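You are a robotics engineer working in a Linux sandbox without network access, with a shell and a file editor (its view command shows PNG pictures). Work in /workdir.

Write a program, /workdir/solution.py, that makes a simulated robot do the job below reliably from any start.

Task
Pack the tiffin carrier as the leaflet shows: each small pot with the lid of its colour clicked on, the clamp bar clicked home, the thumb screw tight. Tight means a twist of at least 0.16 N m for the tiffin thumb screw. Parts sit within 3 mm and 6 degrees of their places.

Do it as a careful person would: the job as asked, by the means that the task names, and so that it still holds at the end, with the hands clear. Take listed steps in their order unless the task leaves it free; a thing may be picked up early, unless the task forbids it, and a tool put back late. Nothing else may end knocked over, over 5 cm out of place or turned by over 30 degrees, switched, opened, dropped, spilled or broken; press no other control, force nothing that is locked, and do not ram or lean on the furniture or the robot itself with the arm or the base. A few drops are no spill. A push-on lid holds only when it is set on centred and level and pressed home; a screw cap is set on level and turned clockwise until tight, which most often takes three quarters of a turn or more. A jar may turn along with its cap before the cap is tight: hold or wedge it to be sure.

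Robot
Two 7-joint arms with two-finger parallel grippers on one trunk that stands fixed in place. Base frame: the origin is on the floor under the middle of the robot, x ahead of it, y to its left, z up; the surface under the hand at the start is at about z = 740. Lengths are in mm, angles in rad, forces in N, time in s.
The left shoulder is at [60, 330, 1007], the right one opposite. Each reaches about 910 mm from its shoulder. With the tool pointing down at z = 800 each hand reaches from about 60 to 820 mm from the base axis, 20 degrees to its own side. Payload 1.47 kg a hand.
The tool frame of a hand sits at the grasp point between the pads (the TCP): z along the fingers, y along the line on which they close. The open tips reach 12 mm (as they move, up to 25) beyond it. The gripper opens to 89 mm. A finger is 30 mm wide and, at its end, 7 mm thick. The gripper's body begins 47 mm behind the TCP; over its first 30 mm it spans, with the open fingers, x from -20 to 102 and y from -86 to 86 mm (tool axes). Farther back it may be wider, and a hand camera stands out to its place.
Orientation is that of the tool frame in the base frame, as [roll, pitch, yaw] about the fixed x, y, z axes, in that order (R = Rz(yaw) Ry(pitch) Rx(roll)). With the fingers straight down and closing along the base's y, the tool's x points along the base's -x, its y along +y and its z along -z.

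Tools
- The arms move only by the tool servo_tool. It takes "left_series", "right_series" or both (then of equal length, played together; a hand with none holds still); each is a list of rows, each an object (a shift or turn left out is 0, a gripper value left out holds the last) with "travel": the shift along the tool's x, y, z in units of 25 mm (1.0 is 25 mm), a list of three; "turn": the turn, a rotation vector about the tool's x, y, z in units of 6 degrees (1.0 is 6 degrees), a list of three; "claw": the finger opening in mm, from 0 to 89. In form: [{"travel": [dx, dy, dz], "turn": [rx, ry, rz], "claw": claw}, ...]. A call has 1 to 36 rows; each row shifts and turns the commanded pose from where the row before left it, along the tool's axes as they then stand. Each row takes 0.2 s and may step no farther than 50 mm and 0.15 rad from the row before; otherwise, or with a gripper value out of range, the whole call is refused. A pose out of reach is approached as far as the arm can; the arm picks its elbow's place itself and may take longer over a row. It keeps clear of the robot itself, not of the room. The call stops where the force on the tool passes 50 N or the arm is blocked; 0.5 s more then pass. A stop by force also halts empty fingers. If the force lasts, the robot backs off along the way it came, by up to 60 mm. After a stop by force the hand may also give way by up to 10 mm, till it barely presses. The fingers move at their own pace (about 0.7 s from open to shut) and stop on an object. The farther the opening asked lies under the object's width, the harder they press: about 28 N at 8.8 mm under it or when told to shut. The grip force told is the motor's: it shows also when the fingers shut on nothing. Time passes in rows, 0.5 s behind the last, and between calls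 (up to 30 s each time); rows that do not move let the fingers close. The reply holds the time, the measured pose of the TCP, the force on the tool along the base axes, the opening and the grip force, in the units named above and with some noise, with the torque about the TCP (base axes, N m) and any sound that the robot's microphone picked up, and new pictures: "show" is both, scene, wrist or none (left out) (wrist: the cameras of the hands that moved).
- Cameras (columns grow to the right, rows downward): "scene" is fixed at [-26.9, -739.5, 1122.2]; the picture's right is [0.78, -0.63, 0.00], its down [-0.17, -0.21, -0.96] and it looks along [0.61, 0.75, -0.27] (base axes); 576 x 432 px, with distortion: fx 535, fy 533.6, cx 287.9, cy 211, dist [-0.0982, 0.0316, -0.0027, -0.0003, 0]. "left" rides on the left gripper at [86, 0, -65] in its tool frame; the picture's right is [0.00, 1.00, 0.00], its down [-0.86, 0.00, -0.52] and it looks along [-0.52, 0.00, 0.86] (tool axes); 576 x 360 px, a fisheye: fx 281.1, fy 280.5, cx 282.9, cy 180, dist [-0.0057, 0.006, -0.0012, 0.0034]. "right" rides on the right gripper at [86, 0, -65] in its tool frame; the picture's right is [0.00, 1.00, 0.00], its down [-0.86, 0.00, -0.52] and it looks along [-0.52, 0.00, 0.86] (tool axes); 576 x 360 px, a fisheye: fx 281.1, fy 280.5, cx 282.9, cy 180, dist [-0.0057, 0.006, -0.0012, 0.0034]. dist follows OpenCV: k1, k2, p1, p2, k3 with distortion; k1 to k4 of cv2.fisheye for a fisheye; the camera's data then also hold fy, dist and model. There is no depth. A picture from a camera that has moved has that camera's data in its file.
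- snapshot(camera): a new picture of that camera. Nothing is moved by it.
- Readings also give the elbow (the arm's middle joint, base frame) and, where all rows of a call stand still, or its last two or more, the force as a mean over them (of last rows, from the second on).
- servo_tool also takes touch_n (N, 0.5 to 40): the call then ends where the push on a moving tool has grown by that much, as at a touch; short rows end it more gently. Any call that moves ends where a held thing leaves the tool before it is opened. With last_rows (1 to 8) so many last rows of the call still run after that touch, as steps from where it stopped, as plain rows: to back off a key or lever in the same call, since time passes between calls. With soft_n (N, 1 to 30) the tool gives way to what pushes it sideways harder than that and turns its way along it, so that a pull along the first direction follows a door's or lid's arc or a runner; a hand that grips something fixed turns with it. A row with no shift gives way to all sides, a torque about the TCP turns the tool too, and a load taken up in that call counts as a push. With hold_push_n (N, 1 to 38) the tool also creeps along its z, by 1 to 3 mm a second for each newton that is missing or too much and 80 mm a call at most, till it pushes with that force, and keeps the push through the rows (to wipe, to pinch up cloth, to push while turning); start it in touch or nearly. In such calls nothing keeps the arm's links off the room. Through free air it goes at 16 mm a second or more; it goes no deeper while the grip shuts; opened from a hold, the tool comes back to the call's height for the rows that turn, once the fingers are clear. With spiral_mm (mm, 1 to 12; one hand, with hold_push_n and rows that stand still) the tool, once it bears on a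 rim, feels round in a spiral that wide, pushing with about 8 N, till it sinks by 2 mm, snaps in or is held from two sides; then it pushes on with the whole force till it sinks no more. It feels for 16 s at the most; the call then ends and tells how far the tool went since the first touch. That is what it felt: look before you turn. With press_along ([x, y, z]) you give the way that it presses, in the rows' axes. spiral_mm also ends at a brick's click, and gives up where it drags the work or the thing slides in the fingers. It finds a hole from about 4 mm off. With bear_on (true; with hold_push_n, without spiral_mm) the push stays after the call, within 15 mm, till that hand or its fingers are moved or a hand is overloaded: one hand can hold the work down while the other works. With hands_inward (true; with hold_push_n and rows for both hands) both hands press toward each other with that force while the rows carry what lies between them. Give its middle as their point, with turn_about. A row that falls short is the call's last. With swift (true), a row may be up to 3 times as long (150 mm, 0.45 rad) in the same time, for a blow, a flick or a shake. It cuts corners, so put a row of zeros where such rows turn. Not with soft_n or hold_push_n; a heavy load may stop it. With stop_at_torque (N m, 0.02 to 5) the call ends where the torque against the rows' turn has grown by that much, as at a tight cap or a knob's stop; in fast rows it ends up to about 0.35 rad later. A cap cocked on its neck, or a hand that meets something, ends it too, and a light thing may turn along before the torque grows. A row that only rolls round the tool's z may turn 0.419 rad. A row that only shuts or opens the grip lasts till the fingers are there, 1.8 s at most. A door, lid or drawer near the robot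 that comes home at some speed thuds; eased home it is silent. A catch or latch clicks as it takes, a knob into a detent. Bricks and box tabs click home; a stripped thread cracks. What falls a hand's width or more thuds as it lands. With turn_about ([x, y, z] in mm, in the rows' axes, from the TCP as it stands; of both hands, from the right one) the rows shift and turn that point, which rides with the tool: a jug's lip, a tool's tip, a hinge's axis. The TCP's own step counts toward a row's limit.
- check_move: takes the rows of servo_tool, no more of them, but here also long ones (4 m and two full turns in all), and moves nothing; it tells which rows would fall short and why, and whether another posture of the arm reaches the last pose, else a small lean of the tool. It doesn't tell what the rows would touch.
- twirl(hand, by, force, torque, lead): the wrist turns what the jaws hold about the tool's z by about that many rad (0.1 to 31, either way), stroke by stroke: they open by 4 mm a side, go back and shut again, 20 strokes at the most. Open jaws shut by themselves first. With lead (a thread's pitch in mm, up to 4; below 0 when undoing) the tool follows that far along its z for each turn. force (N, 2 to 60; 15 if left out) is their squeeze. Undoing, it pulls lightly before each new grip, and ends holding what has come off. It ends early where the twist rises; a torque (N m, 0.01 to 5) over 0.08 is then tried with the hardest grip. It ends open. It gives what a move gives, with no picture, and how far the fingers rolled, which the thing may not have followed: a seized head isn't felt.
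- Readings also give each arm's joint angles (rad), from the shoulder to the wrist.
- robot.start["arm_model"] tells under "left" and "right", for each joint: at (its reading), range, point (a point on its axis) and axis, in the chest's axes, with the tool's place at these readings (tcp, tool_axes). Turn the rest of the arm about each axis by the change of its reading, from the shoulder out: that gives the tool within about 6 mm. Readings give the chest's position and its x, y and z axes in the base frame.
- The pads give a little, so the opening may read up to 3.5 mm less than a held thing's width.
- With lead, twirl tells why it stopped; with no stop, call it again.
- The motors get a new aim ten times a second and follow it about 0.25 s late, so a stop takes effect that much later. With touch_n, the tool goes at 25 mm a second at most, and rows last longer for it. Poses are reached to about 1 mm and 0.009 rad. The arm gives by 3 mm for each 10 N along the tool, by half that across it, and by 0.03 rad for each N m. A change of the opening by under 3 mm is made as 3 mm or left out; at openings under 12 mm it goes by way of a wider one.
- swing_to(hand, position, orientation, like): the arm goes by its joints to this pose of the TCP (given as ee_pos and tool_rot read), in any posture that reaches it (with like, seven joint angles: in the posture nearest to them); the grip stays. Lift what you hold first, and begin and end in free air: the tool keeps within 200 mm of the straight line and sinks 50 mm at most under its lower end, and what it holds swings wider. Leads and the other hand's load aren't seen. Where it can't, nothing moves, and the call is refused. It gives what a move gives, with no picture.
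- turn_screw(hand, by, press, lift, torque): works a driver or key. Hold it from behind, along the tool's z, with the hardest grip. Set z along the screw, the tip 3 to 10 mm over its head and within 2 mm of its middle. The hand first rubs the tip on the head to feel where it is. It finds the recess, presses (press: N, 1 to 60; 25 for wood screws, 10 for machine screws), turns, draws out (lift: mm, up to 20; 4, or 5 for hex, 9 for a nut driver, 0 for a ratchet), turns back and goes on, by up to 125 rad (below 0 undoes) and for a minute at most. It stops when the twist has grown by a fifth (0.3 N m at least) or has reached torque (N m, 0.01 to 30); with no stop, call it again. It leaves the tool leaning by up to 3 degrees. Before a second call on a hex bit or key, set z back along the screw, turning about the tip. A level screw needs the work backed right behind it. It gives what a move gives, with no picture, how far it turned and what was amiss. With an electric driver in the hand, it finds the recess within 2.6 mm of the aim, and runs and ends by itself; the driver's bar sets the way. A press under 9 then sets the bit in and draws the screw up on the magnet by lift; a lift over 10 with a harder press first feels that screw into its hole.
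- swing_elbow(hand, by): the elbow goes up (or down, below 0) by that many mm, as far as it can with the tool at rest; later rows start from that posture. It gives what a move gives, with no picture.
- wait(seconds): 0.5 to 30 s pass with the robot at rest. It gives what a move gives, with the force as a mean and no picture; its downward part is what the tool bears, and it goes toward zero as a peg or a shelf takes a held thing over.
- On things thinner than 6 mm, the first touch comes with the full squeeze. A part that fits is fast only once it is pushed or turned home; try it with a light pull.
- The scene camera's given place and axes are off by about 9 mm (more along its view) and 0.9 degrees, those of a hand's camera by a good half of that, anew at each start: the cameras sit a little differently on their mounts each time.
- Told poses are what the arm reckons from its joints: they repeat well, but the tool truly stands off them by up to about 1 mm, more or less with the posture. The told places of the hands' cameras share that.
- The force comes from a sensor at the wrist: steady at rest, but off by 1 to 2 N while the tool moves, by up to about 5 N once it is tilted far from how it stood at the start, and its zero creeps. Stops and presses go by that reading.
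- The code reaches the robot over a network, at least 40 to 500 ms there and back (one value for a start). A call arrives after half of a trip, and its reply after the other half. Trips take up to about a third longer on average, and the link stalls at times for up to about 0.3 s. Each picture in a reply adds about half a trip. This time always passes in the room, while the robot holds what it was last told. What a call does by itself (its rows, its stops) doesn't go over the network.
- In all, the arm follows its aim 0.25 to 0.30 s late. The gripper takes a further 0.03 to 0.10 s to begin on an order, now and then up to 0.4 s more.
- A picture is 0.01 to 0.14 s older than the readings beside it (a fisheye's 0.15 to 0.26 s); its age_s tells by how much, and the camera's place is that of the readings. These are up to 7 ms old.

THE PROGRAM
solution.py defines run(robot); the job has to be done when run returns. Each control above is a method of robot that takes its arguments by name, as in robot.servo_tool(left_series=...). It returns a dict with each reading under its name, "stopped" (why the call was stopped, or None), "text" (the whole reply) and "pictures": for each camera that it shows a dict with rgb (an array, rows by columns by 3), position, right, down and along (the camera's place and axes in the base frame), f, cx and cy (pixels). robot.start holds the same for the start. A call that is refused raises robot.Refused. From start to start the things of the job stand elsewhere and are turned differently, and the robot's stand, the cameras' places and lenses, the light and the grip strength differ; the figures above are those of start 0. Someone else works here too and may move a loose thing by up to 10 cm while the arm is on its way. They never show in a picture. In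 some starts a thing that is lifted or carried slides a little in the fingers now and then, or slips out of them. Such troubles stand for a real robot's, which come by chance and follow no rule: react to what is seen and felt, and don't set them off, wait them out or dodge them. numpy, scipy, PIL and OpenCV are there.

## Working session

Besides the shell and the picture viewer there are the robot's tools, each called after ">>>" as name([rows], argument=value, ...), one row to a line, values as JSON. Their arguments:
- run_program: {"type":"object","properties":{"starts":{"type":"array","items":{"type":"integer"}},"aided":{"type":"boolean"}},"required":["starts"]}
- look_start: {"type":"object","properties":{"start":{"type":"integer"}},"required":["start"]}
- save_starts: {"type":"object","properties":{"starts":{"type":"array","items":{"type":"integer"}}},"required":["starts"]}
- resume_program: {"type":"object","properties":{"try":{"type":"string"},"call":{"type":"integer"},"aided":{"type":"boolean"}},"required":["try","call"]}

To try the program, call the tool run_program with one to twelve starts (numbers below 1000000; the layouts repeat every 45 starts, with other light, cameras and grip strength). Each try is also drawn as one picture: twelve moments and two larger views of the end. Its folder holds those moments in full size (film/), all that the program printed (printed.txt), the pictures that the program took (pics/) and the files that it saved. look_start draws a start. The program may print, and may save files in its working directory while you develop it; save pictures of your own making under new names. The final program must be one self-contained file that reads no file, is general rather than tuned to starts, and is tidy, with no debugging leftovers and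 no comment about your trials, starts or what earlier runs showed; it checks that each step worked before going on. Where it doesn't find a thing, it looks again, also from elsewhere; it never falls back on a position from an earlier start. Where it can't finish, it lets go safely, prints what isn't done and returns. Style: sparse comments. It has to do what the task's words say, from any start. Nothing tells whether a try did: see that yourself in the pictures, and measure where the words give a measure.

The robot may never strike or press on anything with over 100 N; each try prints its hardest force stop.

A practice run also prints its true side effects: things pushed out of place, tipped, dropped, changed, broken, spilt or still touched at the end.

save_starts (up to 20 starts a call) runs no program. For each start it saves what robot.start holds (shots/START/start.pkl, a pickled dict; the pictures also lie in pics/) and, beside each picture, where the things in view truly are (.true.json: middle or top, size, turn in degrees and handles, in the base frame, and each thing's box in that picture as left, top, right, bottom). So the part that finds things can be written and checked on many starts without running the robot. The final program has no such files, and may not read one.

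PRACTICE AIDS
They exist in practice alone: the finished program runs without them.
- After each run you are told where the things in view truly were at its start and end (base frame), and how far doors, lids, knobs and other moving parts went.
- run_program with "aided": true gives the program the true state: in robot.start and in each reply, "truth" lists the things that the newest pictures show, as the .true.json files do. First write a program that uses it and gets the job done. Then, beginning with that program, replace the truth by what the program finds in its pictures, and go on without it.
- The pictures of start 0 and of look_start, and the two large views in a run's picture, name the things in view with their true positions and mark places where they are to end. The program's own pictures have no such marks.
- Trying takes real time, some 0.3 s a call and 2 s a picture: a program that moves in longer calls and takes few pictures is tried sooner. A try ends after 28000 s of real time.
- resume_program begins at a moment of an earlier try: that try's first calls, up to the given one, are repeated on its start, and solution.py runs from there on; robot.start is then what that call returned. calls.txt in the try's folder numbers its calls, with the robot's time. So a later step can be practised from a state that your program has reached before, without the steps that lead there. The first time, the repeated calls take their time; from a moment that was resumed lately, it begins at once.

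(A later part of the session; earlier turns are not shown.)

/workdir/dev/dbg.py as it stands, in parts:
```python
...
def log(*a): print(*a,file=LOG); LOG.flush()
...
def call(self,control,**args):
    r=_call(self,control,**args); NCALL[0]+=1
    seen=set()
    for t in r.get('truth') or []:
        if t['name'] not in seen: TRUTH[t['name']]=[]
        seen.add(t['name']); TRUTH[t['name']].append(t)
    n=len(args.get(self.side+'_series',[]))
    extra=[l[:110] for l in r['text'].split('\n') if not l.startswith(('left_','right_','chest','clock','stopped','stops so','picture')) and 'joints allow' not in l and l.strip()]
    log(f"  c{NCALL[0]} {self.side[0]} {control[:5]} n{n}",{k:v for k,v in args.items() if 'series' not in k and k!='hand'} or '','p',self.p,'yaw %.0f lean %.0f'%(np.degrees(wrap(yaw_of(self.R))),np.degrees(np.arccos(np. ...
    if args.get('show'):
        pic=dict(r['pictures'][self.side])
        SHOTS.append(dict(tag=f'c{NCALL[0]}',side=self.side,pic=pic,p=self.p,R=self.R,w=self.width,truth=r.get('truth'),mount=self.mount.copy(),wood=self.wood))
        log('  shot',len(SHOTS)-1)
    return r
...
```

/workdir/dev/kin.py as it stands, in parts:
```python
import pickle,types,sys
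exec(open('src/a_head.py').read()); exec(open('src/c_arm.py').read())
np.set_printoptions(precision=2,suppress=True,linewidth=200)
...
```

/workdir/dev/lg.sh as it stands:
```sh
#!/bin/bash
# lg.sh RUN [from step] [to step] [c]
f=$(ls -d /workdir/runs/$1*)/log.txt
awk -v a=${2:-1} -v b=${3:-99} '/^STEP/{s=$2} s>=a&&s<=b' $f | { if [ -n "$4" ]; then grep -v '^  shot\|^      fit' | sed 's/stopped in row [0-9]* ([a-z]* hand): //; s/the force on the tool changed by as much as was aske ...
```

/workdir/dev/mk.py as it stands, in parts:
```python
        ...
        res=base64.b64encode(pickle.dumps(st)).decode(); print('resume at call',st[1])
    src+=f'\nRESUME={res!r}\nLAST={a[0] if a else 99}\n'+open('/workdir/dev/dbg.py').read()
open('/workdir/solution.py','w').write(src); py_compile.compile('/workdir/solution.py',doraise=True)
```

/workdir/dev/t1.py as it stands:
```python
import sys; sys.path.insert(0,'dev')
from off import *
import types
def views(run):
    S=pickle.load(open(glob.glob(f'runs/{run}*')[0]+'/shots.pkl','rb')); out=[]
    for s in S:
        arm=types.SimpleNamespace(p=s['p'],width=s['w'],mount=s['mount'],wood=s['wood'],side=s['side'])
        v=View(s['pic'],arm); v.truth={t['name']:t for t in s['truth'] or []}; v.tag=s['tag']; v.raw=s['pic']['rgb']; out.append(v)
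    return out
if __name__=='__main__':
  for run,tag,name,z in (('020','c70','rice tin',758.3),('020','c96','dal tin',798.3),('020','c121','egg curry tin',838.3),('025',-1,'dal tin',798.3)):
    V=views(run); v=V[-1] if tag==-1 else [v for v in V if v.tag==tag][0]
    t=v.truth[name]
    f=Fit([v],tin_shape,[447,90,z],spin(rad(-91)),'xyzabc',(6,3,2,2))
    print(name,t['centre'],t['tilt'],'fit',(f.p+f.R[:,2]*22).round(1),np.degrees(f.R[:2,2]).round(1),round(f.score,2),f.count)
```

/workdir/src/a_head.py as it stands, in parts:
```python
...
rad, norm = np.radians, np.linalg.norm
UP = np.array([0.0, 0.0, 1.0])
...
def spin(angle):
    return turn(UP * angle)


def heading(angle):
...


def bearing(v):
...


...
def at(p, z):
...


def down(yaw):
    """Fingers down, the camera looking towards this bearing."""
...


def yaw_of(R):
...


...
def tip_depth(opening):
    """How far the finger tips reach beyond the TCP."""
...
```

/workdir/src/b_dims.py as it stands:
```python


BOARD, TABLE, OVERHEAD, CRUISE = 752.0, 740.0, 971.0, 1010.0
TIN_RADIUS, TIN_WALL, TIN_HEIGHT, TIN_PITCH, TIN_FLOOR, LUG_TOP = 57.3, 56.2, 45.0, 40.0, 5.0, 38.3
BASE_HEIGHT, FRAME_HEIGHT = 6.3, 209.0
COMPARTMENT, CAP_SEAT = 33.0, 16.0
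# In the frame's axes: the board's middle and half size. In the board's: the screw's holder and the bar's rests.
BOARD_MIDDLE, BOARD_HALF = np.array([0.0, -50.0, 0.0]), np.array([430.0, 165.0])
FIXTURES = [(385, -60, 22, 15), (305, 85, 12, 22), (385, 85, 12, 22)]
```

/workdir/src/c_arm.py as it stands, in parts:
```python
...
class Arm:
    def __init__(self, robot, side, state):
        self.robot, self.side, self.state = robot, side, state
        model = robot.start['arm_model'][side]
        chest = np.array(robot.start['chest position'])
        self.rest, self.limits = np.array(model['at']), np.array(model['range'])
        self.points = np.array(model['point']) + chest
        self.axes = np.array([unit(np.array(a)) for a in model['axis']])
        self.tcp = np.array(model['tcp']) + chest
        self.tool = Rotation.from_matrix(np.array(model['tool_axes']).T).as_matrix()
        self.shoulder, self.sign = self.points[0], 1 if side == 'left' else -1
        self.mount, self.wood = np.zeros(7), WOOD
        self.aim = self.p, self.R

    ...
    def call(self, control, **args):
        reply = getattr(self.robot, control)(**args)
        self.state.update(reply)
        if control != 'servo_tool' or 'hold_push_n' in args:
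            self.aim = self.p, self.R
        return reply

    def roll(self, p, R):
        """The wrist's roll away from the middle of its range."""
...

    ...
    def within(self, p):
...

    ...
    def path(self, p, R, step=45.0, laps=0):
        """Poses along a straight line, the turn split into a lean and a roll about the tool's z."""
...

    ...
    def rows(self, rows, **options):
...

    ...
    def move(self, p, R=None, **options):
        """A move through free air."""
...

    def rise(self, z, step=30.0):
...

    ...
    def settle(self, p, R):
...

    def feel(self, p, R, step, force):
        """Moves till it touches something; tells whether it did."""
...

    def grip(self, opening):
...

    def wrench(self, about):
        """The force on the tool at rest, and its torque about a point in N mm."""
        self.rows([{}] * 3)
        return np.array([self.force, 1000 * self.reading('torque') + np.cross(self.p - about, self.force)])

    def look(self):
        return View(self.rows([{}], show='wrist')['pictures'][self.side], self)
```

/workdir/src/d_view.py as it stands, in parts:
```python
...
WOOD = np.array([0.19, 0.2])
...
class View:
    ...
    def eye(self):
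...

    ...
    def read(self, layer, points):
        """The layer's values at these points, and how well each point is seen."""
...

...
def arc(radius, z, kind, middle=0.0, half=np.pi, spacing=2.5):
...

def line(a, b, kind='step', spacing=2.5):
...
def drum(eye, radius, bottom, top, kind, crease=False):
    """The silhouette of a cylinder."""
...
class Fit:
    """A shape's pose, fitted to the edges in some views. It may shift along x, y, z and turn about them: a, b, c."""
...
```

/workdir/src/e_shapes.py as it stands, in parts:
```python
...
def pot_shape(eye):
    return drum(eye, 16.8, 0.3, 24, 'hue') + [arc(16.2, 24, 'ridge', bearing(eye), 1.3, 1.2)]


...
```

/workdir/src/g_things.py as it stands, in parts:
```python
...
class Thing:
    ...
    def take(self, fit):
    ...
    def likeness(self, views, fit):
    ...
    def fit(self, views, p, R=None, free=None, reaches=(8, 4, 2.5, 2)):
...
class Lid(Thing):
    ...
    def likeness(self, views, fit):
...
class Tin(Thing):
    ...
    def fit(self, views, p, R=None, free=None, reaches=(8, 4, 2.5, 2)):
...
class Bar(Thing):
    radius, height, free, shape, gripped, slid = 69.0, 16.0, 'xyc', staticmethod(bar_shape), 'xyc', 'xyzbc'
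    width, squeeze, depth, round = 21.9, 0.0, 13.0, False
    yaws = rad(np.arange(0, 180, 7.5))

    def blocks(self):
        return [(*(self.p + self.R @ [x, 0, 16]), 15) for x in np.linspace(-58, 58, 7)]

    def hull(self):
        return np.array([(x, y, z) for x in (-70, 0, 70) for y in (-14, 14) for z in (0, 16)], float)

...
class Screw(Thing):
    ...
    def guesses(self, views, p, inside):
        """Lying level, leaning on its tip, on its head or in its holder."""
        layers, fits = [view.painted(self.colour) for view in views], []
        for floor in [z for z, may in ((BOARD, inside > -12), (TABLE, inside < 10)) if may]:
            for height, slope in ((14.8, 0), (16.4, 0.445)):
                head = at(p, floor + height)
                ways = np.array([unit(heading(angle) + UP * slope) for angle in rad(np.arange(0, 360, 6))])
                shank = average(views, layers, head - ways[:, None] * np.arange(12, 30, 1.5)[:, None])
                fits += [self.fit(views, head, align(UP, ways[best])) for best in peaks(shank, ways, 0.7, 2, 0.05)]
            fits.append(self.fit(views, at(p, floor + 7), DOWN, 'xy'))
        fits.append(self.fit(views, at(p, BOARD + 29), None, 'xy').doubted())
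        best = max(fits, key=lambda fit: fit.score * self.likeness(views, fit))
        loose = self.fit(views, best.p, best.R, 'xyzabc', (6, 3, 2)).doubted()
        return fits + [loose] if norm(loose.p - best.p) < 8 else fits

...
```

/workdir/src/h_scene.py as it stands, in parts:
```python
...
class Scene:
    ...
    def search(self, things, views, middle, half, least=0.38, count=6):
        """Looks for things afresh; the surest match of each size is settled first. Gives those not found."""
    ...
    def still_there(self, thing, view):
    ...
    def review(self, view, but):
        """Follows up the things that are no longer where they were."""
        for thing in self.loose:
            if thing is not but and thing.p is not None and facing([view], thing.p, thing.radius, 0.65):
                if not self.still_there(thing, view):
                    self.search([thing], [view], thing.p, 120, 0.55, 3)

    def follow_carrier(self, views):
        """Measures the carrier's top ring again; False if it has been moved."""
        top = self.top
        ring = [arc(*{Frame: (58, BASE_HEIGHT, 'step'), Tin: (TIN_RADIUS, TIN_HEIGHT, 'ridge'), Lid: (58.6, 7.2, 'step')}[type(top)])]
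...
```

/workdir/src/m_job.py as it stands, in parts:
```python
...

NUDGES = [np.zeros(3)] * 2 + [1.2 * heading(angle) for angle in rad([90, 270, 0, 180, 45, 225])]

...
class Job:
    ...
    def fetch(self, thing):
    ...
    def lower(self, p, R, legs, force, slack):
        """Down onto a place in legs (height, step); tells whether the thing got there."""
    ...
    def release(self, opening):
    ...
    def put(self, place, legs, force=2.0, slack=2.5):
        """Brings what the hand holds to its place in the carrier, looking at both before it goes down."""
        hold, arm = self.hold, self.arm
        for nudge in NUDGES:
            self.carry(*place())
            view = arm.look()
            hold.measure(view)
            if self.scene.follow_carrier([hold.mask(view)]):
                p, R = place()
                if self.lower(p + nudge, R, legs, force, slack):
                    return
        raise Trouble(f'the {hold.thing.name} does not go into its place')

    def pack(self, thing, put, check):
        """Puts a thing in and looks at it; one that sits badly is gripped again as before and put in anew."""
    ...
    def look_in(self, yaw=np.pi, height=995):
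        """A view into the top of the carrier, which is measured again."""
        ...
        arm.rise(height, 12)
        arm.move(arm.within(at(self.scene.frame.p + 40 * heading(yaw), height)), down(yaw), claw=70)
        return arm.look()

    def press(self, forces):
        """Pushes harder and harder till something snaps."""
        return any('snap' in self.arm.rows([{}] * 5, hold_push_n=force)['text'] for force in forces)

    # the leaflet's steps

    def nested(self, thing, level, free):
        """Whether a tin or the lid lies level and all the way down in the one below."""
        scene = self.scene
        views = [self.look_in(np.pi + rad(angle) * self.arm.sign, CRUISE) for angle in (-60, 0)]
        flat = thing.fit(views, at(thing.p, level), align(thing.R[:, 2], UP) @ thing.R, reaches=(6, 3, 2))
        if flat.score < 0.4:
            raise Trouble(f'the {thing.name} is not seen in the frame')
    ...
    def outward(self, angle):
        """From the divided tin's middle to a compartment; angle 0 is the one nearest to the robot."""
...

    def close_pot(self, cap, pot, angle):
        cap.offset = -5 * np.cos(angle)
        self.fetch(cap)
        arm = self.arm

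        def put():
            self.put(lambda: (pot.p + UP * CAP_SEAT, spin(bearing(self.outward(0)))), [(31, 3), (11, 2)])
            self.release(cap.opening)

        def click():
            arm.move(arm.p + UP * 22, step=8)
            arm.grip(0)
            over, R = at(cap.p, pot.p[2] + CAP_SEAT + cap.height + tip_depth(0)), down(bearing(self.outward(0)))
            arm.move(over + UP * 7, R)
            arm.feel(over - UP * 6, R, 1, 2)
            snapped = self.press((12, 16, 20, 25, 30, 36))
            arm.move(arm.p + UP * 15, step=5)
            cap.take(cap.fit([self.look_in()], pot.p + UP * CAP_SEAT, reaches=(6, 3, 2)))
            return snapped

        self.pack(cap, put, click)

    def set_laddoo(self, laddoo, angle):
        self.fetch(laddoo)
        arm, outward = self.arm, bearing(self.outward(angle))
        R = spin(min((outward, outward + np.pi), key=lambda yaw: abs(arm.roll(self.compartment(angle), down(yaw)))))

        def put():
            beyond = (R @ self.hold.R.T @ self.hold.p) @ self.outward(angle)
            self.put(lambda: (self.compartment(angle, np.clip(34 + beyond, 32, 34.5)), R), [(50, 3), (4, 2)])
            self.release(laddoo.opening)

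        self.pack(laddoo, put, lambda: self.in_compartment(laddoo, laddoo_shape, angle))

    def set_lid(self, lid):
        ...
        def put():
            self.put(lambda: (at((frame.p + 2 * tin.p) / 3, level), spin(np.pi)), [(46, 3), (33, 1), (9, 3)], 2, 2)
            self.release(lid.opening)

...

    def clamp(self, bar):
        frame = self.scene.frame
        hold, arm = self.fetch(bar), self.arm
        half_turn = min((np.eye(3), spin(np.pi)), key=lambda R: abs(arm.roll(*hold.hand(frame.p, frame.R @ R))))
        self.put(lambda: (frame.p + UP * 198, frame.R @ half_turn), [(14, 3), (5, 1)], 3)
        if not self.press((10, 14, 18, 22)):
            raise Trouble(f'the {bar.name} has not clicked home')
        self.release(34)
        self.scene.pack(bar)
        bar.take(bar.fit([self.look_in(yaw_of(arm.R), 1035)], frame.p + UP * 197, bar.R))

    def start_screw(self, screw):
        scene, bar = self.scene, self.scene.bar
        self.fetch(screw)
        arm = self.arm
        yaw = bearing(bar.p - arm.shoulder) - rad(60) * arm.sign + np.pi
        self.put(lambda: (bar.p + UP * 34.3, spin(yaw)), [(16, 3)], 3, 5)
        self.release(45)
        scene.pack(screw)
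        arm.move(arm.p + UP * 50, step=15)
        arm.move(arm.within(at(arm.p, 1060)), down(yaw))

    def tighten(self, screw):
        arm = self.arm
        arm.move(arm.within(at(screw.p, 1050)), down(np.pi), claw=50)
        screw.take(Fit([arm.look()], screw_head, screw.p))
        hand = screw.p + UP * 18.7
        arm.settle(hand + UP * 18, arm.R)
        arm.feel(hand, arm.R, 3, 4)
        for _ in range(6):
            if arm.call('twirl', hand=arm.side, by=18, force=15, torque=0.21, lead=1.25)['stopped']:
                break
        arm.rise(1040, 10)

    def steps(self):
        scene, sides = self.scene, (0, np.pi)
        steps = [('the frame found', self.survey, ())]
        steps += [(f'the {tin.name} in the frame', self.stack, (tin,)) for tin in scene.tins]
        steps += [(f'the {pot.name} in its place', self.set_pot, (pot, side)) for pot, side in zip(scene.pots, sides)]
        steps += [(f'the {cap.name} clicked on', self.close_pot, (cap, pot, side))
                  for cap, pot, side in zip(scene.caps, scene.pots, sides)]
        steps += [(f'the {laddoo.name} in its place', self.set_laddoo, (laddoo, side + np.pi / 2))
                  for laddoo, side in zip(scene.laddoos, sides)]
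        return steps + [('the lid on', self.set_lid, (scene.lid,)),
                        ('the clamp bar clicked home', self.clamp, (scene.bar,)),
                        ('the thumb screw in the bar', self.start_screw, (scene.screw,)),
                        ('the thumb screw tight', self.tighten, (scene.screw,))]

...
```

View /workdir/dev/a.png

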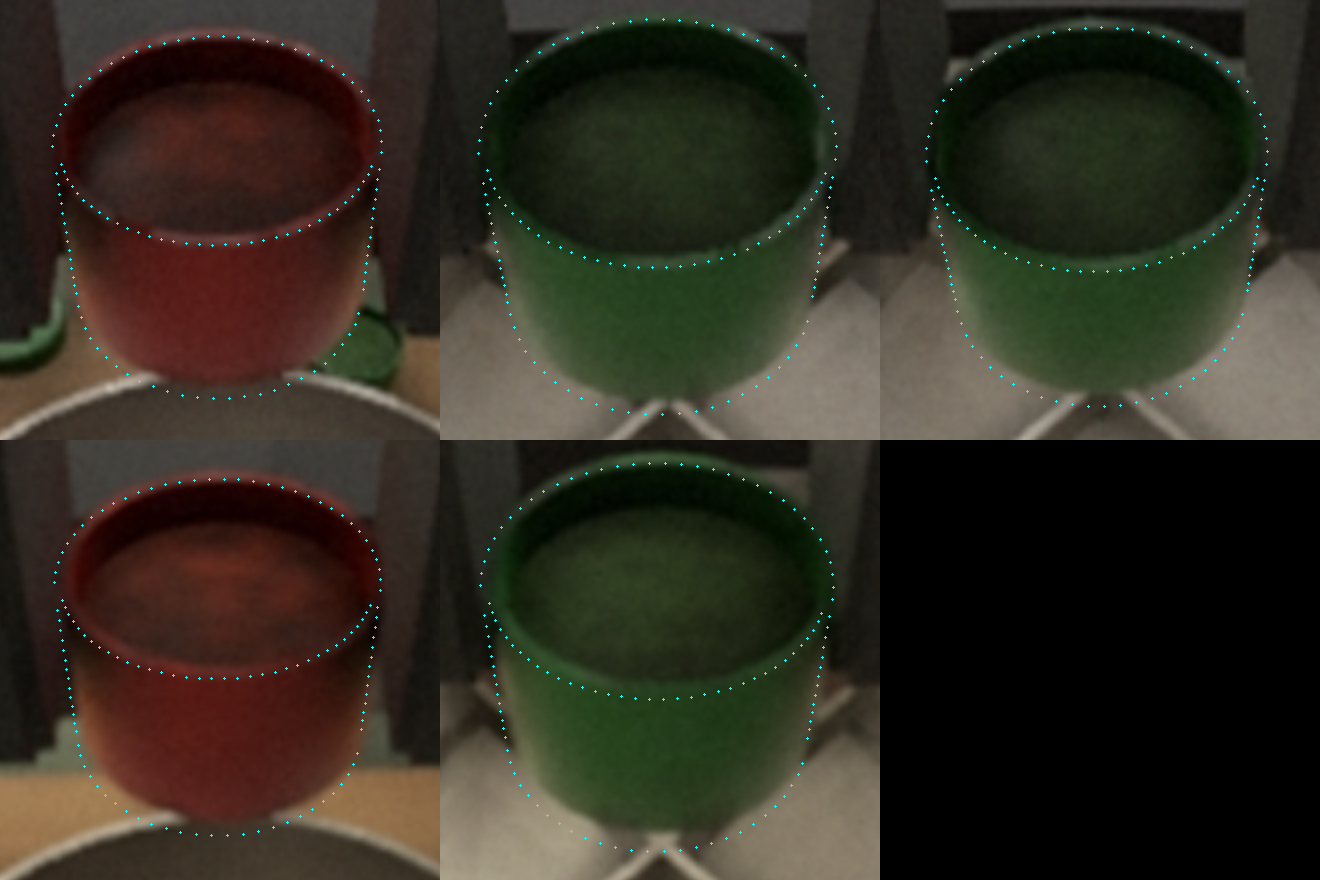

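```bash
cd /workdir && cat > dev/u3.py <<'EOF'
import sys,re; sys.path.insert(0,'dev')
from t1 import *
from scipy.optimize import least_squares
def instances(names,runs):
    out=[]
    for run in runs:
        V=views(run); L=open(f'runs/{run}/log.txt').read().split('\n'); last=None; cur=[]; grip=None
        for l in L:
            if l.startswith('STEP'): cur=[]
            if l.startswith('  shot'): last=int(l.split()[1])
            m=re.match(r'    take (.*?) \[(.*?)\]',l)
            if m and m[1] in names and last is not None:
                p=np.array(m[2].split(),float)
                if abs(p[2]-752)<.1 and V[last].p[2]<900: cur.append((V[last],p))
            m=re.match(r'    hold (.*?) \[',l)
            if m and m[1] in names and cur:
                out.append(([c[0] for c in cur],cur[-1][1],V[last],m[1])); cur=[]
    return out
def cone(eye,r0,z0,r1,z1,kind):
    towards=bearing(eye); half=np.arccos(min(1,r1/norm(eye[:2])))
    cs=[arc(r1,z1,kind,towards+np.pi,np.pi-half,1.6),arc(r0,z0,kind,towards,half,1.6)]
    cs+=[line(at(r0*heading(towards+a),z0),at(r1*heading(towards+a),z1),kind,1.6) for a in (-half,half)]
    return cs
I=instances(('pickle pot','chutney pot'),('026_start1','026_start0'))
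def mk(s): return lambda eye: cone(eye,s[0],s[1],s[2],s[3],'hue')+[arc(s[4],s[3],'ridge',bearing(eye),1.3,1.2)]
s=np.array([16.5,0.8,17,24,16.2])
# per curve residuals
for vs,p,vh,name in I:
    f=Fit(vs,pot_shape,p,None,'xy',(4,2,2)); print(name,len(vs),f.p,round(f.score,2),vs[0].truth[name]['centre'],vs[0].truth[name]['foot_top_z'])
    for v in vs:
        g=Fit([v],pot_shape,p,None,'xy',(4,2,2)); print('    ',v.tag,round(v.p[2]),v.R.T@(g.p-f.p),round(g.score,2))
import itertools
best=[]
for r0,z0,r1,z1,rr in itertools.product((15,15.5,16,16.5,17),(0,1,2),(16.6,17),(23.5,24,24.5),(16.2,)):
    sh=mk((r0,z0,r1,z1,rr)); sc=[];sh_=[]
    for vs,p,vh,name in I:
        sc.append(Fit(vs,sh,p,None,'xy',(3,2)).score)
        t=vh.truth[name]['centre']; 
        sh_.append(Fit([vh],sh,at(t,vh.p[2]-39.3),None,'xy',(4,2,2)).score)
    best.append((np.mean(sc)+np.mean(sh_),np.mean(sc),np.mean(sh_),r0,z0,r1,z1,rr))
for b in sorted(best)[::-1][:10]: print(np.array(b))
EOF
python3 dev/u3.py
```

```text
pickle pot 2 [ 328.84 -163.9   752.  ] 0.8 [329.0, -164.0, 764.0] [752.0, 776.0]
     c160 887 [ 0.15  0.04 -0.  ] 0.79
     c162 830 [-0.06 -0.02  0.  ] 0.76
chutney pot 2 [266.86 128.25 752.  ] 0.72 [267.0, 128.0, 764.0] [752.0, 776.0]
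     c182 886 [ 0.01 -0.08 -0.  ] 0.71
     c184 829 [-0.01  0.03  0.  ] 0.71
pickle pot 1 [346.1  -34.85 752.  ] 0.81 [347.0, -35.0, 764.0] [752.0, 776.0]
     c148 831 [0. 0. 0.] 0.81
chutney pot 2 [ 409.45 -218.48  752.  ] 0.67 [410.0, -219.0, 764.0] [752.0, 776.0]
     c167 886 [-0.27 -0.01 -0.  ] 0.73
     c169 828 [0.14 0.   0.  ] 0.64
[ 1.56  0.77  0.8  16.5   2.   17.   24.5  16.2 ]
[ 1.55  0.76  0.79 17.    2.   17.   24.   16.2 ]
[ 1.51  0.76  0.75 16.5   1.   17.   24.   16.2 ]
[ 1.45  0.76  0.69 17.    2.   17.   24.5  16.2 ]
[ 1.44  0.76  0.67 17.    1.   17.   23.5  16.2 ]
[ 1.43  0.76  0.67 16.5   2.   17.   24.   16.2 ]
[ 1.42  0.71  0.71 16.    1.   17.   24.5  16.2 ]
[ 1.42  0.76  0.66 16.5   1.   17.   24.5  16.2 ]
[ 1.4   0.77  0.64 17.    2.   17.   23.5  16.2 ]
[ 1.4   0.71  0.68 16.5   2.   16.6  24.5  16.2 ]
```

```bash
cd /workdir && python3 - <<'EOF'
import re
def sub(f,a,b):
    s=open(f).read(); assert s.count(a)==1,(f,a,s.count(a)); open(f,'w').write(s.replace(a,b))
sub('src/e_shapes.py',"drum(eye, 16.8, 0.3, 24, 'hue')","drum(eye, 16.9, 1.7, 24.1, 'hue')")
f='src/c_arm.py'
sub(f,"self.mount, self.wood = np.zeros(7), WOOD","self.mount, self.wood, self.snaps = np.zeros(7), WOOD, 0")
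sub(f,"        self.state.update(reply)\n","        self.state.update(reply)\n        self.snaps += 'snap' in reply['text']\n")
s=open(f).read(); i=s.index('    def wrench('); j=s.index('    def look(')
open(f,'w').write(s[:i]+'''    def push(self, force, rest):
        """Pushes along the fingers, giving way to what sideways force has built up since the hand was free."""
        give = self.R.T @ at(self.force - rest, 0) * 0.15
        self.rows([{'travel': (give / 25).tolist()}] + [{}] * 4, hold_push_n=force)

'''+s[j:])
f='src/g_things.py'
sub(f,"""        best = max(fits, key=lambda fit: fit.score * self.likeness(views, fit))
        loose =""","""        if inside > 30:
            return fits
        best = max(fits, key=lambda fit: fit.score * self.likeness(views, fit))
        loose =""")
f='src/h_scene.py'
sub(f,"""                if not self.still_there(thing, view):
                    self.search([thing], [view], thing.p, 120, 0.55, 3)
""","""                if not self.still_there(thing, view):
                    p, R = thing.p, thing.R
                    self.search([thing], [view], p, 120, 0.55, 3)
                    if norm(thing.p - p) < 15:
                        thing.p, thing.R = p, R
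""")
f='src/m_job.py'
sub(f,"NUDGES = [np.zeros(3)] * 2 + [1.2 * heading(angle) for angle in rad([90, 270, 0, 180, 45, 225])]",
 "NUDGES = [(0, 0, 0), (0, 0, 0), (1.3, 0, 0), (-1.3, 0, 0), (0, 1.3, 0), (0, -1.3, 0), (2.6, 0, 0), (-2.6, 0, 0)]")
sub(f,"self.lower(p + nudge, R,","self.lower(p + R @ nudge, R,")
s=open(f).read(); i=s.index('    def press('); j=s.index("    # the leaflet's steps")
open(f,'w').write(s[:i]+'''    def touch(self, p, R):
        """Sets the shut finger tips on a point from above; gives the height at which they met it."""
        arm = self.arm
        arm.rise(p[2] + tip_depth(0) + 10, 8)
        arm.grip(0)
        arm.move(p + UP * (tip_depth(0) + 7), R)
        arm.feel(p + UP * (tip_depth(0) - 6), R, 1, 2)
        return arm.p[2] - tip_depth(0)

    def click(self, p, R, snaps):
        """Presses on a point harder and harder till more than so many snaps have been heard."""
        arm, rest = self.arm, self.arm.force
        self.touch(p, R)
        for force in (12, 16, 20, 25, 30, 35, 38):
            arm.push(force, rest)
            if arm.snaps > snaps:
                break
        arm.move(arm.p + UP * 15, step=5)
        return arm.snaps > snaps

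'''+s[j:])
s=open(f).read(); i=s.index('    def close_pot('); j=s.index("    def set_laddoo(")
open(f,'w').write(s[:i]+'''    def close_pot(self, cap, pot, angle):
        cap.offset = -5 * np.cos(angle)
        self.fetch(cap)

        def put():
            self.put(lambda: (pot.p + UP * CAP_SEAT, spin(bearing(self.outward(0)))), [(31, 3), (11, 2)])
            self.release(cap.opening)

        def check():
            clicked = self.click(at(cap.p, pot.p[2] + CAP_SEAT + cap.height), down(bearing(self.outward(0))))
            cap.take(cap.fit([self.look_in()], pot.p + UP * CAP_SEAT, reaches=(6, 3, 2)))
            return clicked

        self.pack(cap, put, check)

'''+s[j:])
sub(f,"def click(self, p, R, snaps):\n        \"\"\"Presses on a point harder and harder till more than so many snaps have been heard.\"\"\"","def click(self, p, R):\n        \"\"\"Presses on a point harder and harder till a snap is heard.\"\"\"")
sub(f,"            if arm.snaps > snaps:\n","            if arm.snapped:\n")
sub(f,"return arm.snaps > snaps","return arm.snapped")
sub(f,"                p, R = place()\n","                (p, R), arm.snapped = place(), False\n")
sub('src/c_arm.py',"self.mount, self.wood, self.snaps = np.zeros(7), WOOD, 0","self.mount, self.wood, self.snapped = np.zeros(7), WOOD, False")
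sub('src/c_arm.py',"self.snaps += 'snap' in reply['text']","self.snapped |= 'snap' in reply['text']")
sub(f,"""[(46, 3), (33, 1), (9, 3)], 2, 2)
""","""[(46, 3), (33, 1), (9, 3)], 2, 2.8)
            self.arm.push(6, self.arm.force)
""")
s=open(f).read(); i=s.index('    def clamp('); j=s.index("    def steps(")
open(f,'w').write(s[:i]+'''    def clamp(self, bar):
        frame = self.scene.frame
        hold, arm = self.fetch(bar), self.arm
        half_turn = min((np.eye(3), spin(np.pi)), key=lambda R: abs(arm.roll(*hold.hand(frame.p, frame.R @ R))))

        def put():
            self.put(lambda: (frame.p + UP * (BAR_SEAT + 1), frame.R @ half_turn), [(14, 3), (5, 1)], 3)
            self.release(bar.opening)

        def check():
            clicked = self.click(at(bar.p, BOARD + BAR_SEAT + bar.height), down(yaw_of(arm.R)))
            views = [self.look_in(yaw_of(arm.R), 1035)]
            bar.take(bar.fit(views, frame.p + UP * BAR_SEAT, frame.R @ half_turn))
            return clicked

        self.pack(bar, put, check)

    def start_screw(self, screw):
        """Drops the screw into the bar's hole with a level hand."""
        bar = self.scene.bar
        self.fetch(screw)
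        arm, posture = self.arm, self.arm.q
        yaw = bearing(bar.p - arm.shoulder) - rad(60) * arm.sign + np.pi
        self.put(lambda: (bar.p + UP * SCREW_LOOSE, spin(yaw)), [(16, 3)], 3, 5)
        self.release(45)
        arm.move(arm.p + UP * 50, step=15)
        arm.move(arm.within(at(arm.p, 1075)), down(yaw))
        arm.call('swing_elbow', hand=arm.side, by=300)
        self.scene.pack(screw)

    def tighten(self, screw):
        arm, bar = self.arm, self.scene.bar
        arm.move(arm.within(at(screw.p, 1050)), down(bearing(bar.p - arm.shoulder) + np.pi), claw=50)
        screw.take(Fit([arm.look()], screw_head, bar.p + UP * SCREW_LOOSE))
        hand = screw.p + UP * 18
        arm.settle(hand + UP * 18, arm.R)
        arm.feel(hand, arm.R, 3, 4)
        for _ in range(6):
            if arm.call('twirl', hand=arm.side, by=18, force=15, torque=0.21, lead=1.25)['stopped']:
                break
        print('head top', self.touch(at(screw.p, BOARD + BAR_SEAT + 36), down(yaw_of(arm.R))))
        arm.rise(1040, 10)

'''+s[j:])
sub('src/g_things.py',"width, squeeze, depth, round = 21.9, 0.0, 13.0, False","width, squeeze, opening, depth, round = 21.9, 0.0, 34.0, 13.0, False")
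sub('src/b_dims.py',"COMPARTMENT, CAP_SEAT = 33.0, 16.0","COMPARTMENT, CAP_SEAT, BAR_SEAT, SCREW_LOOSE = 33.0, 16.0, 197.0, 34.5")
sub('dev/dbg.py',"    if args.get('show'):","    if control not in ('servo_tool',): log('     TEXT',' | '.join(l for l in r['text'].split('\\n') if not l.startswith(('left_' if self.side=='right' else 'right_','chest'))))\n    if args.get('show'):")
EOF
python3 dev/mk.py 99 026_start1 12; python3 dev/mk.py 99 026_start0 11
```

```text
resume at call 346
resume at call 338
```

>>> resume_program(try="026_start0", call=338, aided=true)

```text
start 0: the program ran to its end; ended at 1009 s after 115 calls; force stops 0; side effects: none; picture: runs/028_start0/film.png
truly, at the start (base frame, mm): rice tin middle [585.0, 215.0, 774.0], turned -90.0 degrees; dal tin middle [635.0, 386.0, 774.0], turned -151.0 degrees; egg curry tin middle [411.0, 418.0, 774.0], turned -32.0 degrees; divided tin middle [406.0, 214.0, 774.0], turned -113.0 degrees; chutney pot middle [410.0, -219.0, 764.0], turned 156.0 degrees; laddoo middle [440.0, 34.0, 768.0], turned 16.0 degrees; pickle pot middle [347.0, -35.0, 764.0], turned 147.0 degrees; laddoo middle [424.0, -25.0, 768.0], turned -116.0 degrees; tiffin lid middle [635.0, -123.0, 765.0], turned 107.0 degrees; chutney pot lid middle [421.0, -290.0, 758.0], turned 146.0 degrees; pickle pot lid middle [518.0, -376.0, 758.0], turned -26.0 degrees; tiffin clamp bar middle [585.0, -305.0, 770.0], turned -90.0 degrees; tiffin thumb screw middle [479.0, -270.0, 767.0], turned 112.0 degrees; tiffin frame middle [550.0, 40.0, 856.0], turned -90.0 degrees; tiffin parts board middle [500.0, 40.0, 757.0], turned -90.0 degrees
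truly, at the end (base frame, mm): rice tin middle [550.0, 39.0, 780.0], turned 86.0 degrees; dal tin middle [549.0, 39.0, 820.0], turned -94.0 degrees; egg curry tin middle [549.0, 39.0, 860.0], turned -93.0 degrees; divided tin middle [549.0, 39.0, 900.0], turned -94.0 degrees; chutney pot middle [581.0, 37.0, 895.0], turned 141.0 degrees; laddoo middle [551.0, 73.0, 899.0], turned 13.0 degrees; pickle pot middle [517.0, 41.0, 895.0], turned 103.0 degrees; laddoo middle [547.0, 5.0, 899.0], turned -100.0 degrees; tiffin lid middle [550.0, 39.0, 932.0], turned 95.0 degrees; chutney pot lid middle [581.0, 37.0, 904.0], turned 162.0 degrees; pickle pot lid middle [517.0, 41.0, 904.0], turned -30.0 degrees; tiffin clamp bar middle [549.0, 39.0, 957.0], turned -94.0 degrees; tiffin thumb screw middle [549.0, 39.0, 964.0], turned -96.0 degrees
head top 983.4
steps done 15 calls 453 shots 20 428s
```

```bash
cd /workdir && dev/lg.sh 028_start0 11 14 c | grep -v "grasp\|  take" | cut -c1-260 | awk '!/ n[0-9]+ p /' | cut -c1-420; grep TEXT runs/028_start0/log.txt | tr -s ' ' | cut -c1-900
```

```text
STEP 11 the lid on
 c341 r n1 {'show': 'wrist'} p [ 633.9 -122.1 1009.7] yaw -170 lean 0 F [-0.9 0.2 -0.1] w 36.0 0.0 q7 -0.0 
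 NOT THERE thumb screw [ 484.6 -276.8 768.4] err [ 7.8 -17.9 -3.5] dyaw 0.0 tilt 66/90
 search ['thumb screw'] missing ['thumb screw']
 take lid [ 634.7 -122. 752. ] err [-0.3 1. 0. ] dyaw 0.0 tilt 0/0 sc 1.00 n 235
 c343 r n1 {'show': 'wrist'} p [ 634.3 -122.4 884.2] yaw -170 lean 0 F [-1. 0.4 -0.3] w 36.0 0.1 q7 -0.0 
 take lid [ 634.5 -122.2 752. ] err [-0.5 0.8 0. ] dyaw 0.0 tilt 0/0 sc 0.98 n 470
 c345 r n1 {'show': 'wrist'} p [ 633.7 -122.6 827.4] yaw -170 lean 0 F [-0.9 0.6 -0.3] w 36.0 0.0 q7 -0.1 
 take lid [ 634.4 -122.3 752. ] err [-0.6 0.7 0. ] dyaw 0.0 tilt 0/0 sc 0.89 n 446
 c347 r n8 {'touch_n': 5} p [ 634.2 -122.8 788.4] yaw -170 lean 0 F [-0.9 0.3 -0.2] w 36.0 0.0 q7 -0.1 
 c355 r n1 {'show': 'wrist'} p [ 548.3 40.5 1010.2] yaw 180 lean 0 F [-0.9 0.3 -0.9] w 23.8 28.1 q7 0.5 
 hold lid [-0.8 0.1 38. ] ax [ 0. -0.] [547.4 40.4 972.2] err [-0.6 0.4 0.2] dyaw 0.0 tilt 0/0
 carrier True divided tin [547.6 40.4 878.3] err [-0.4 0.4 0.8] dyaw 0.5 tilt 0/0
 c356 r n3 {'touch_n': 3.5} p [ 548.9 40.7 1002. ] yaw 180 lean 0 F [-0.8 0.2 -0.9] w 23.8 28.1 q7 0.5 
 c357 r n13 {'touch_n': 2.5} p [549.1 40.2 989. ] yaw 180 lean 0 F [-0.9 0.5 -0.9] w 23.8 27.5 q7 0.5 
 c358 r n8 {'touch_n': 3.5} p [548.8 40.4 964.9] yaw -180 lean 0 F [-0.8 0.1 -1. ] w 23.8 27.2 q7 0.5 
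 c359 r n23 {'touch_n': 2} p [549.1 39.9 957.7] yaw -180 lean 0 F [-1.2 0.1 -0.2] w 23.8 27.9 q7 0.5 TOUCH
 lower True want [547.7 39.8 918.3] got [548.3 39.8 919.7]
 c360 r n5 {'hold_push_n': 6} p [549.3 40.3 957.2] yaw -180 lean 0 F [-3.3 -1.1 5.3] w 23.8 28.3 q7 0.5 
 c364 r n1 {'show': 'wrist'} p [ 528.4 3.7 1010.7] yaw -120 lean 1 F [-1. 0.4 -0.2] w 69.6 0.1 q7 -0.5 
 c366 r n1 {'show': 'wrist'} p [ 507.8 38.5 1010.6] yaw 180 lean 0 F [-0.8 0.3 -0.3] w 69.6 0.1 q7 0.6 
 take lid [548.6 40.1 918.3] err [-0.4 0.1 -0.7] dyaw 0.0 tilt 0/0 sc 0.82 n 452
 take frame [547.8 39.7 752. ] err [-1.2 0.7 0. ] dyaw -0.1 tilt 0/0 sc 0.82 n 141
 nested True (array([548.6, 40.2, 918.5]), array([-0.5, 0.2]), np.float64(0.83)) [548.6 40.1 918.3] err [-0.4 0.1 -0.7] dyaw 0.0 tilt 0/0
DONE 11 call 366 42s [548.6 40.1 918.3] err [-0.4 0.1 -0.7] dyaw 0.0 tilt 0/0
STEP 12 the clamp bar clicked home
 c368 r n1 {'show': 'wrist'} p [ 585.1 -304.6 1011.2] yaw -90 lean 0 F [-0.9 0.3 -0.2] w 33.7 0.1 q7 -1.6 
 NOT THERE thumb screw [ 484.6 -276.8 768.4] err [ 7.8 -17.9 -3.5] dyaw 0.0 tilt 66/90
 take thumb screw [ 485.5 -276.2 768.4] err [-1.5 1.9 -3.5] dyaw 0.0 tilt 66/90 sc 0.56 n 199
 search ['thumb screw'] missing []
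 take clamp bar [ 585.1 -304.3 762. ] err [0.1 0.7 0. ] dyaw -0.1 tilt 0/0 sc 0.82 n 324
 c370 r n1 {'show': 'wrist'} p [ 584.6 -305.7 885.1] yaw -90 lean 0 F [-1. 0.4 -0.1] w 33.7 0.1 q7 -1.7 
 take clamp bar [ 585. -304.4 762. ] err [0. 0.6 0. ] dyaw 0.1 tilt 0/0 sc 0.82 n 648
 c372 r n1 {'show': 'wrist'} p [ 585.7 -304.2 828.2] yaw -90 lean 0 F [-0.9 0.1 0. ] w 33.7 0.1 q7 -1.7 
 take clamp bar [ 584.9 -304.7 762. ] err [-0.1 0.3 0. ] dyaw -0.0 tilt 0/0 sc 0.70 n 648
 c374 r n9 {'touch_n': 5} p [ 585.7 -304. 789.3] yaw -90 lean 0 F [-1. 0.3 0.1] w 33.7 0.0 q7 -1.8 
 c381 r n1 {'show': 'wrist'} p [ 547.1 39.7 1005.3] yaw -91 lean 0 F [-0.9 0.1 -0.9] w 22.1 27.8 q7 -1.0 
 hold clamp bar [ 0.3 0. 28. ] ax [-0.2 0. ] [547.2 40. 977.3] err [-0.8 -0. 0.3] dyaw -0.4 tilt 0/0
 carrier True lid [549.3 39.9 918.3] err [ 0.3 -0.1 -0.7] dyaw 0.0 tilt 0/0
 c382 r n5 {'touch_n': 4.5} p [546.9 38.9 992.4] yaw -91 lean 0 F [-0.8 0.3 -0.7] w 22.1 28.2 q7 -1.0 
 c383 r n10 {'touch_n': 3.5} p [547.4 38.7 983.3] yaw -91 lean 0 F [-0.6 0.2 -0.6] w 22.1 28.1 q7 -1.0 
 c384 r n18 {'touch_n': 3} p [547.6 39.2 978.1] yaw -91 lean 0 F [-0.1 0.6 0.6] w 22.1 28.2 q7 -1.0 TOUCH
 lower True want [547.8 39.7 950. ] got [547.6 39.3 950.1]
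 c389 r n14 {'touch_n': 2} p [547.6 39.1 990.5] yaw -91 lean 0 F [-1.1 0.1 0.8] w 0.0 21.1 q7 -1.0 TOUCH
 c390 r n5 {'hold_push_n': 12} p [548.1 39.5 990.3] yaw -91 lean 1 F [-2.1 -1.3 12.3] w 0.0 21.1 q7 -1.0 
 c391 r n5 {'hold_push_n': 16} p [548.1 39.5 990.3] yaw -91 lean 1 F [-3.4 -2.1 16.3] w 0.0 20.6 q7 -1.0 
 c392 r n5 {'hold_push_n': 20} p [548.3 39.3 990.3] yaw -91 lean 1 F [-4.3 -2.6 20.2] w 0.0 21.4 q7 -1.0 
 c393 r n5 {'hold_push_n': 25} p [548.3 39.1 990. ] yaw -91 lean 1 F [-4.6 -2.4 25. ] w 0.0 22.5 q7 -1.0 
 c394 r n5 {'hold_push_n': 30} p [547.9 39. 989.4] yaw -91 lean 1 F [-6.4 -3.4 29.4] w 0.0 22.0 q7 -1.0 ['heard: snap']
 c398 r n1 {'show': 'wrist'} p [ 547.1 -0. 1034.9] yaw -91 lean 0 F [-0.9 0.2 0.1] w 70.0 0.0 q7 -1.1 
 take clamp bar [548.3 39. 949. ] err [-0.7 0. 0. ] dyaw -0.3 tilt 0/0 sc 0.66 n 255
DONE 12 call 398 58s [548.3 39. 949. ] err [-0.7 0. 0. ] dyaw -0.3 tilt 0/0
STEP 13 the thumb screw in the bar
 c400 r n1 {'show': 'wrist'} p [ 481. -269.8 1010.3] yaw -67 lean 0 F [-0.9 0.3 0.1] w 41.9 0.1 q7 -1.7 
 take thumb screw [ 485.9 -279.5 766.8] err [-0.5 0.3 -0.2] dyaw 0.0 tilt 90/90 sc 0.55 n 205
 c402 r n1 {'show': 'wrist'} p [ 488.6 -285.7 1010.4] yaw 117 lean 0 F [-1. 0.1 0. ] w 41.9 0.0 q7 1.3 
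 take thumb screw [ 485.7 -279.9 766.8] err [ 0.1 0.2 -0.2] dyaw 0.0 tilt 90/90 sc 0.65 n 205
 c404 r n1 {'show': 'wrist'} p [ 487.9 -286.4 880.6] yaw 113 lean 0 F [-1. 0.1 0. ] w 41.9 0.0 q7 1.3 
 take thumb screw [ 485.9 -280.1 766.8] err [ 0.5 0. -0.2] dyaw 0.0 tilt 90/90 sc 0.56 n 389
 c406 r n1 {'show': 'wrist'} p [ 488.3 -287. 823.6] yaw 112 lean 0 F [-1. 0.1 0. ] w 41.9 0.1 q7 1.3 
 take thumb screw [ 485.7 -279.8 766.8] err [-0.1 0.2 -0.2] dyaw 0.0 tilt 90/90 sc 0.59 n 331
 c408 r n9 {'touch_n': 5} p [ 488.4 -286.4 785. ] yaw 114 lean 0 F [-0.8 -0.1 0.2] w 41.9 0.0 q7 1.2 
 c415 r n1 {'show': 'wrist'} p [ 550.1 20.7 1027.5] yaw -83 lean 90 F [-1.5 1.4 -3.2] w 29.7 27.7 q7 -2.3 
 hold thumb screw [-10.3 -0.1 20.6] ax [57.3 -0. ] [ 547.4 41.1 1017.2] err [-0.6 3. -1.8] dyaw 0.0 tilt 1/0
 carrier True lid [549.3 39.9 918.3] err [ 0.3 -0.1 -0.7] dyaw 0.0 tilt 0/0
 c416 r n6 {'touch_n': 4.5} p [ 550.9 18.5 1010.1] yaw -83 lean 90 F [-1.5 1.4 -3.2] w 29.7 27.5 q7 -2.3 
 c417 r n34 {'touch_n': 3} p [ 551.1 18.4 1004.2] yaw -83 lean 90 F [-1.1 1.6 -1.9] w 29.7 27.9 q7 -2.4 TOUCH
 c418 r n26 {'touch_n': 5} p [ 551.1 18.4 1004.2] yaw -83 lean 90 F [-0.9 1.8 -1.7] w 29.7 27.8 q7 -2.4 TOUCH
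 lower False want [548.3 39. 983.5] got [548.4 38.9 994.1]
 c421 r n1 {'show': 'wrist'} p [ 549.8 18.5 1027.5] yaw -83 lean 90 F [-1.4 1.3 -3.2] w 29.7 28.0 q7 -2.3 
 hold thumb screw [-10.2 -0.1 20.6] ax [57.3 -0. ] [ 547.3 39. 1017.4] err [-0.6 2. -2.6] dyaw 0.0 tilt 0/1
 carrier True lid [549.3 39.9 918.3] err [ 0.3 -0.1 -0.7] dyaw 0.0 tilt 0/0
 c422 r n7 {'touch_n': 4.5} p [ 551. 18.6 1009.5] yaw -83 lean 90 F [-1.4 1.3 -3.1] w 29.7 27.7 q7 -2.3 
 c423 r n33 {'touch_n': 3} p [ 551.3 18.5 1004. ] yaw -83 lean 90 F [-1.1 1.6 -1.9] w 29.7 28.0 q7 -2.4 TOUCH
 c424 r n25 {'touch_n': 5} p [ 551.6 18.7 1004.1] yaw -83 lean 90 F [-0.6 1.8 -1.4] w 29.7 27.6 q7 -2.3 TOUCH
 lower False want [548.3 39. 983.5] got [548.9 39.1 993.9]
 c427 r n1 {'show': 'wrist'} p [ 550.4 19.2 1028.2] yaw -83 lean 90 F [-1.5 1.3 -3.4] w 29.7 28.1 q7 -2.3 
 hold thumb screw [-10.3 -0.1 20.6] ax [57.3 -0. ] [ 547.7 39.7 1018. ] err [-1.2 2.7 -2. ] dyaw 0.0 tilt 0/1
 carrier True lid [549.3 39.9 918.3] err [ 0.3 -0.1 -0.7] dyaw 0.0 tilt 0/0
 c428 r n7 {'touch_n': 4.5} p [ 550.6 17.7 1009.5] yaw -83 lean 90 F [-1.5 1.3 -3.1] w 29.7 27.9 q7 -2.3 
 c429 r n33 {'touch_n': 3} p [ 550.8 17.9 1004.1] yaw -83 lean 90 F [-1.4 1.6 -1.9] w 29.7 28.3 q7 -2.4 TOUCH
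 c430 r n25 {'touch_n': 5} p [ 550.8 17.9 1004.1] yaw -83 lean 90 F [-1.2 1.7 -1.5] w 29.7 27.9 q7 -2.4 TOUCH
 lower False want [548.4 37.7 983.5] got [548.3 38.4 993.9]
 c433 r n1 {'show': 'wrist'} p [ 551.1 18.4 1027.5] yaw -83 lean 90 F [-1.2 1.4 -3.3] w 29.7 28.0 q7 -2.3 
 hold thumb screw [-10.2 -0.1 20.6] ax [57.3 -0. ] [ 548.4 38.9 1017.4] err [-0.6 2.9 -2.6] dyaw 0.0 tilt 0/1
 carrier True lid [549.3 39.9 918.3] err [ 0.3 -0.1 -0.7] dyaw 0.0 tilt 0/0
 c434 r n7 {'touch_n': 4.5} p [ 550.7 19.5 1009.9] yaw -83 lean 90 F [-1.5 1.5 -3.1] w 29.7 27.9 q7 -2.3 
 c435 r n33 {'touch_n': 3} p [550.8 20.9 998.1] yaw -83 lean 90 F [-1.3 2.4 -3.6] w 29.7 27.6 q7 -2.4 TOUCH
 lower True want [548.1 40.3 983.5] got [548.1 41.4 987.9]
 c439 r swing n0 {'by': 300} p [ 551.3 17.9 1074.9] yaw -83 lean 0 F [-0.7 -0.1 -0.3] w 45.2 0.1 q7 -1.2 ['right hand out of reach, approached as far as the arm can: row 1']
 TEXT clock: 832.5 | right_ee_pos: [551.3, 17.9, 1074.9] | right_tool_rot: [-3.142, -0.007, 1.69] | right_ft_force: [-0.7, -0.1, -0.3] | right_torque: [0.02, -0.1, 0.01] | right_width: 45.2 | right_gr
DONE 13 call 439 81s [548.1 41.4 987.9] err [-0.9 2.3 3.9] dyaw 0.0 tilt 0/0
STEP 14 the thumb screw tight
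 c441 r n1 {'show': 'wrist'} p [ 548.1 40.9 1049.8] yaw -143 lean 0 F [-0.9 0.1 -0.2] w 50.5 0.0 q7 -0.1 
 take thumb screw [547.7 39.4 983.5] err [-1.3 0.4 -0.5] dyaw 0.0 tilt 0/0 sc 0.81 n 79
 c444 r n6 {'touch_n': 4} p [ 547.7 39.7 1001.6] yaw -142 lean 0 F [-0.8 0.2 -0.1] w 50.5 0.0 q7 -0.2 
 c445 r twirl n0 {'by': 18, 'force': 15, 'torque': 0.21, 'lead': 1.25} p [548.5 39.7 996.3] yaw 86 lean 1 F [-0.7 0. -0.1] w 43.9 0.0 q7 2.2 ['fingers rolled: 17.994', 'strokes: 7']
 TEXT clock: 902.0 | right_ee_pos: [548.5, 39.7, 996.3] | right_tool_rot: [3.128, 0.004, -1.649] | right_ft_force: [-0.7, 0.0, -0.1] | right_mean force: [-0.89, -0.1, -0.16] | right_torque: [0.0, -0.1
 c446 r twirl n0 {'by': 18, 'force': 15, 'torque': 0.21, 'lead': 1.25} p [548.2 39.6 992.3] yaw 55 lean 1 F [-0.9 0. 0. ] w 43.9 0.1 q7 2.8 ['fingers rolled: 16.232', 'strokes: 6']
 TEXT clock: 964.6 | right_ee_pos: [548.2, 39.6, 992.3] | right_tool_rot: [3.124, -0.009, -2.174] | right_ft_force: [-0.9, 0.0, 0.0] | right_mean force: [-0.48, 0.33, -0.21] | right_torque: [0.0, -0.1
 c447 r twirl n0 {'by': 18, 'force': 15, 'torque': 0.21, 'lead': 1.25} p [549.2 39.9 991.6] yaw -140 lean 1 F [-0.9 -0.2 -0.1] w 43.9 0.0 q7 0.0 the twist at the wrist rose to the torque asked for ['f
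 TEXT clock: 997.5 | right_ee_pos: [549.2, 39.9, 991.6] | right_tool_rot: [-3.129, 0.018, 0.693] | right_ft_force: [-0.9, -0.2, -0.1] | right_mean force: [-0.91, -0.11, -0.1] | right_torque: [0.03, -0
 c451 r n14 {'touch_n': 2} p [ 547.4 39.6 1007.8] yaw -140 lean 0 F [-1. -0.1 0.2] w 0.0 23.0 q7 0.0 TOUCH
DONE 14 call 452 244s [547.7 39.4 983.5] err [-1.3 0.4 7.5] dyaw 0.0 tilt 0/0
steps done 15 calls 453 shots 20 428s
 TEXT clock: 832.5 | right_ee_pos: [551.3, 17.9, 1074.9] | right_tool_rot: [-3.142, -0.007, 1.69] | right_ft_force: [-0.7, -0.1, -0.3] | right_torque: [0.02, -0.1, 0.01] | right_width: 45.2 | right_grasp_force: 0.1 | right_joint angles: [0.817, 0.503, -0.323, 1.075, 0.159, 1.583, -1.154] | right_elbow: [199.0, -207.1, 1240.2] | right hand out of reach, approached as far as the arm can: row 1
 TEXT clock: 902.0 | right_ee_pos: [548.5, 39.7, 996.3] | right_tool_rot: [3.128, 0.004, -1.649] | right_ft_force: [-0.7, 0.0, -0.1] | right_mean force: [-0.89, -0.1, -0.16] | right_torque: [0.0, -0.1, 0.01] | right_width: 43.9 | right_grasp_force: 0.0 | right_joint angles: [0.834, 0.517, -0.274, 1.271, 0.148, 1.381, 2.215] | right_elbow: [197.0, -200.0, 1237.0] | fingers rolled: 17.994 | strokes: 7
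 TEXT clock: 964.6 | right_ee_pos: [548.2, 39.6, 992.3] | right_tool_rot: [3.124, -0.009, -2.174] | right_ft_force: [-0.9, 0.0, 0.0] | right_mean force: [-0.48, 0.33, -0.21] | right_torque: [0.0, -0.12, 0.01] | right_width: 43.9 | right_grasp_force: 0.1 | right_joint angles: [0.796, 0.517, -0.218, 1.276, 0.124, 1.375, 2.754] | right_elbow: [200.9, -203.0, 1236.9] | fingers rolled: 16.232 | strokes: 6
 TEXT clock: 997.5 | right_ee_pos: [549.2, 39.9, 991.6] | right_tool_rot: [-3.129, 0.018, 0.693] | right_ft_force: [-0.9, -0.2, -0.1] | right_mean force: [-0.91, -0.11, -0.1] | right_torque: [0.03, -0.13, 0.01] | right_width: 43.9 | right_grasp_force: 0.0 | right_joint angles: [0.483, 0.527, 0.232, 1.264, -0.105, 1.381, 0.012] | right_elbow: [224.0, -230.0, 1234.9] | fingers rolled: 3.176 | strokes: 4 | stopped: the twist at the wrist rose to the torque asked for
```

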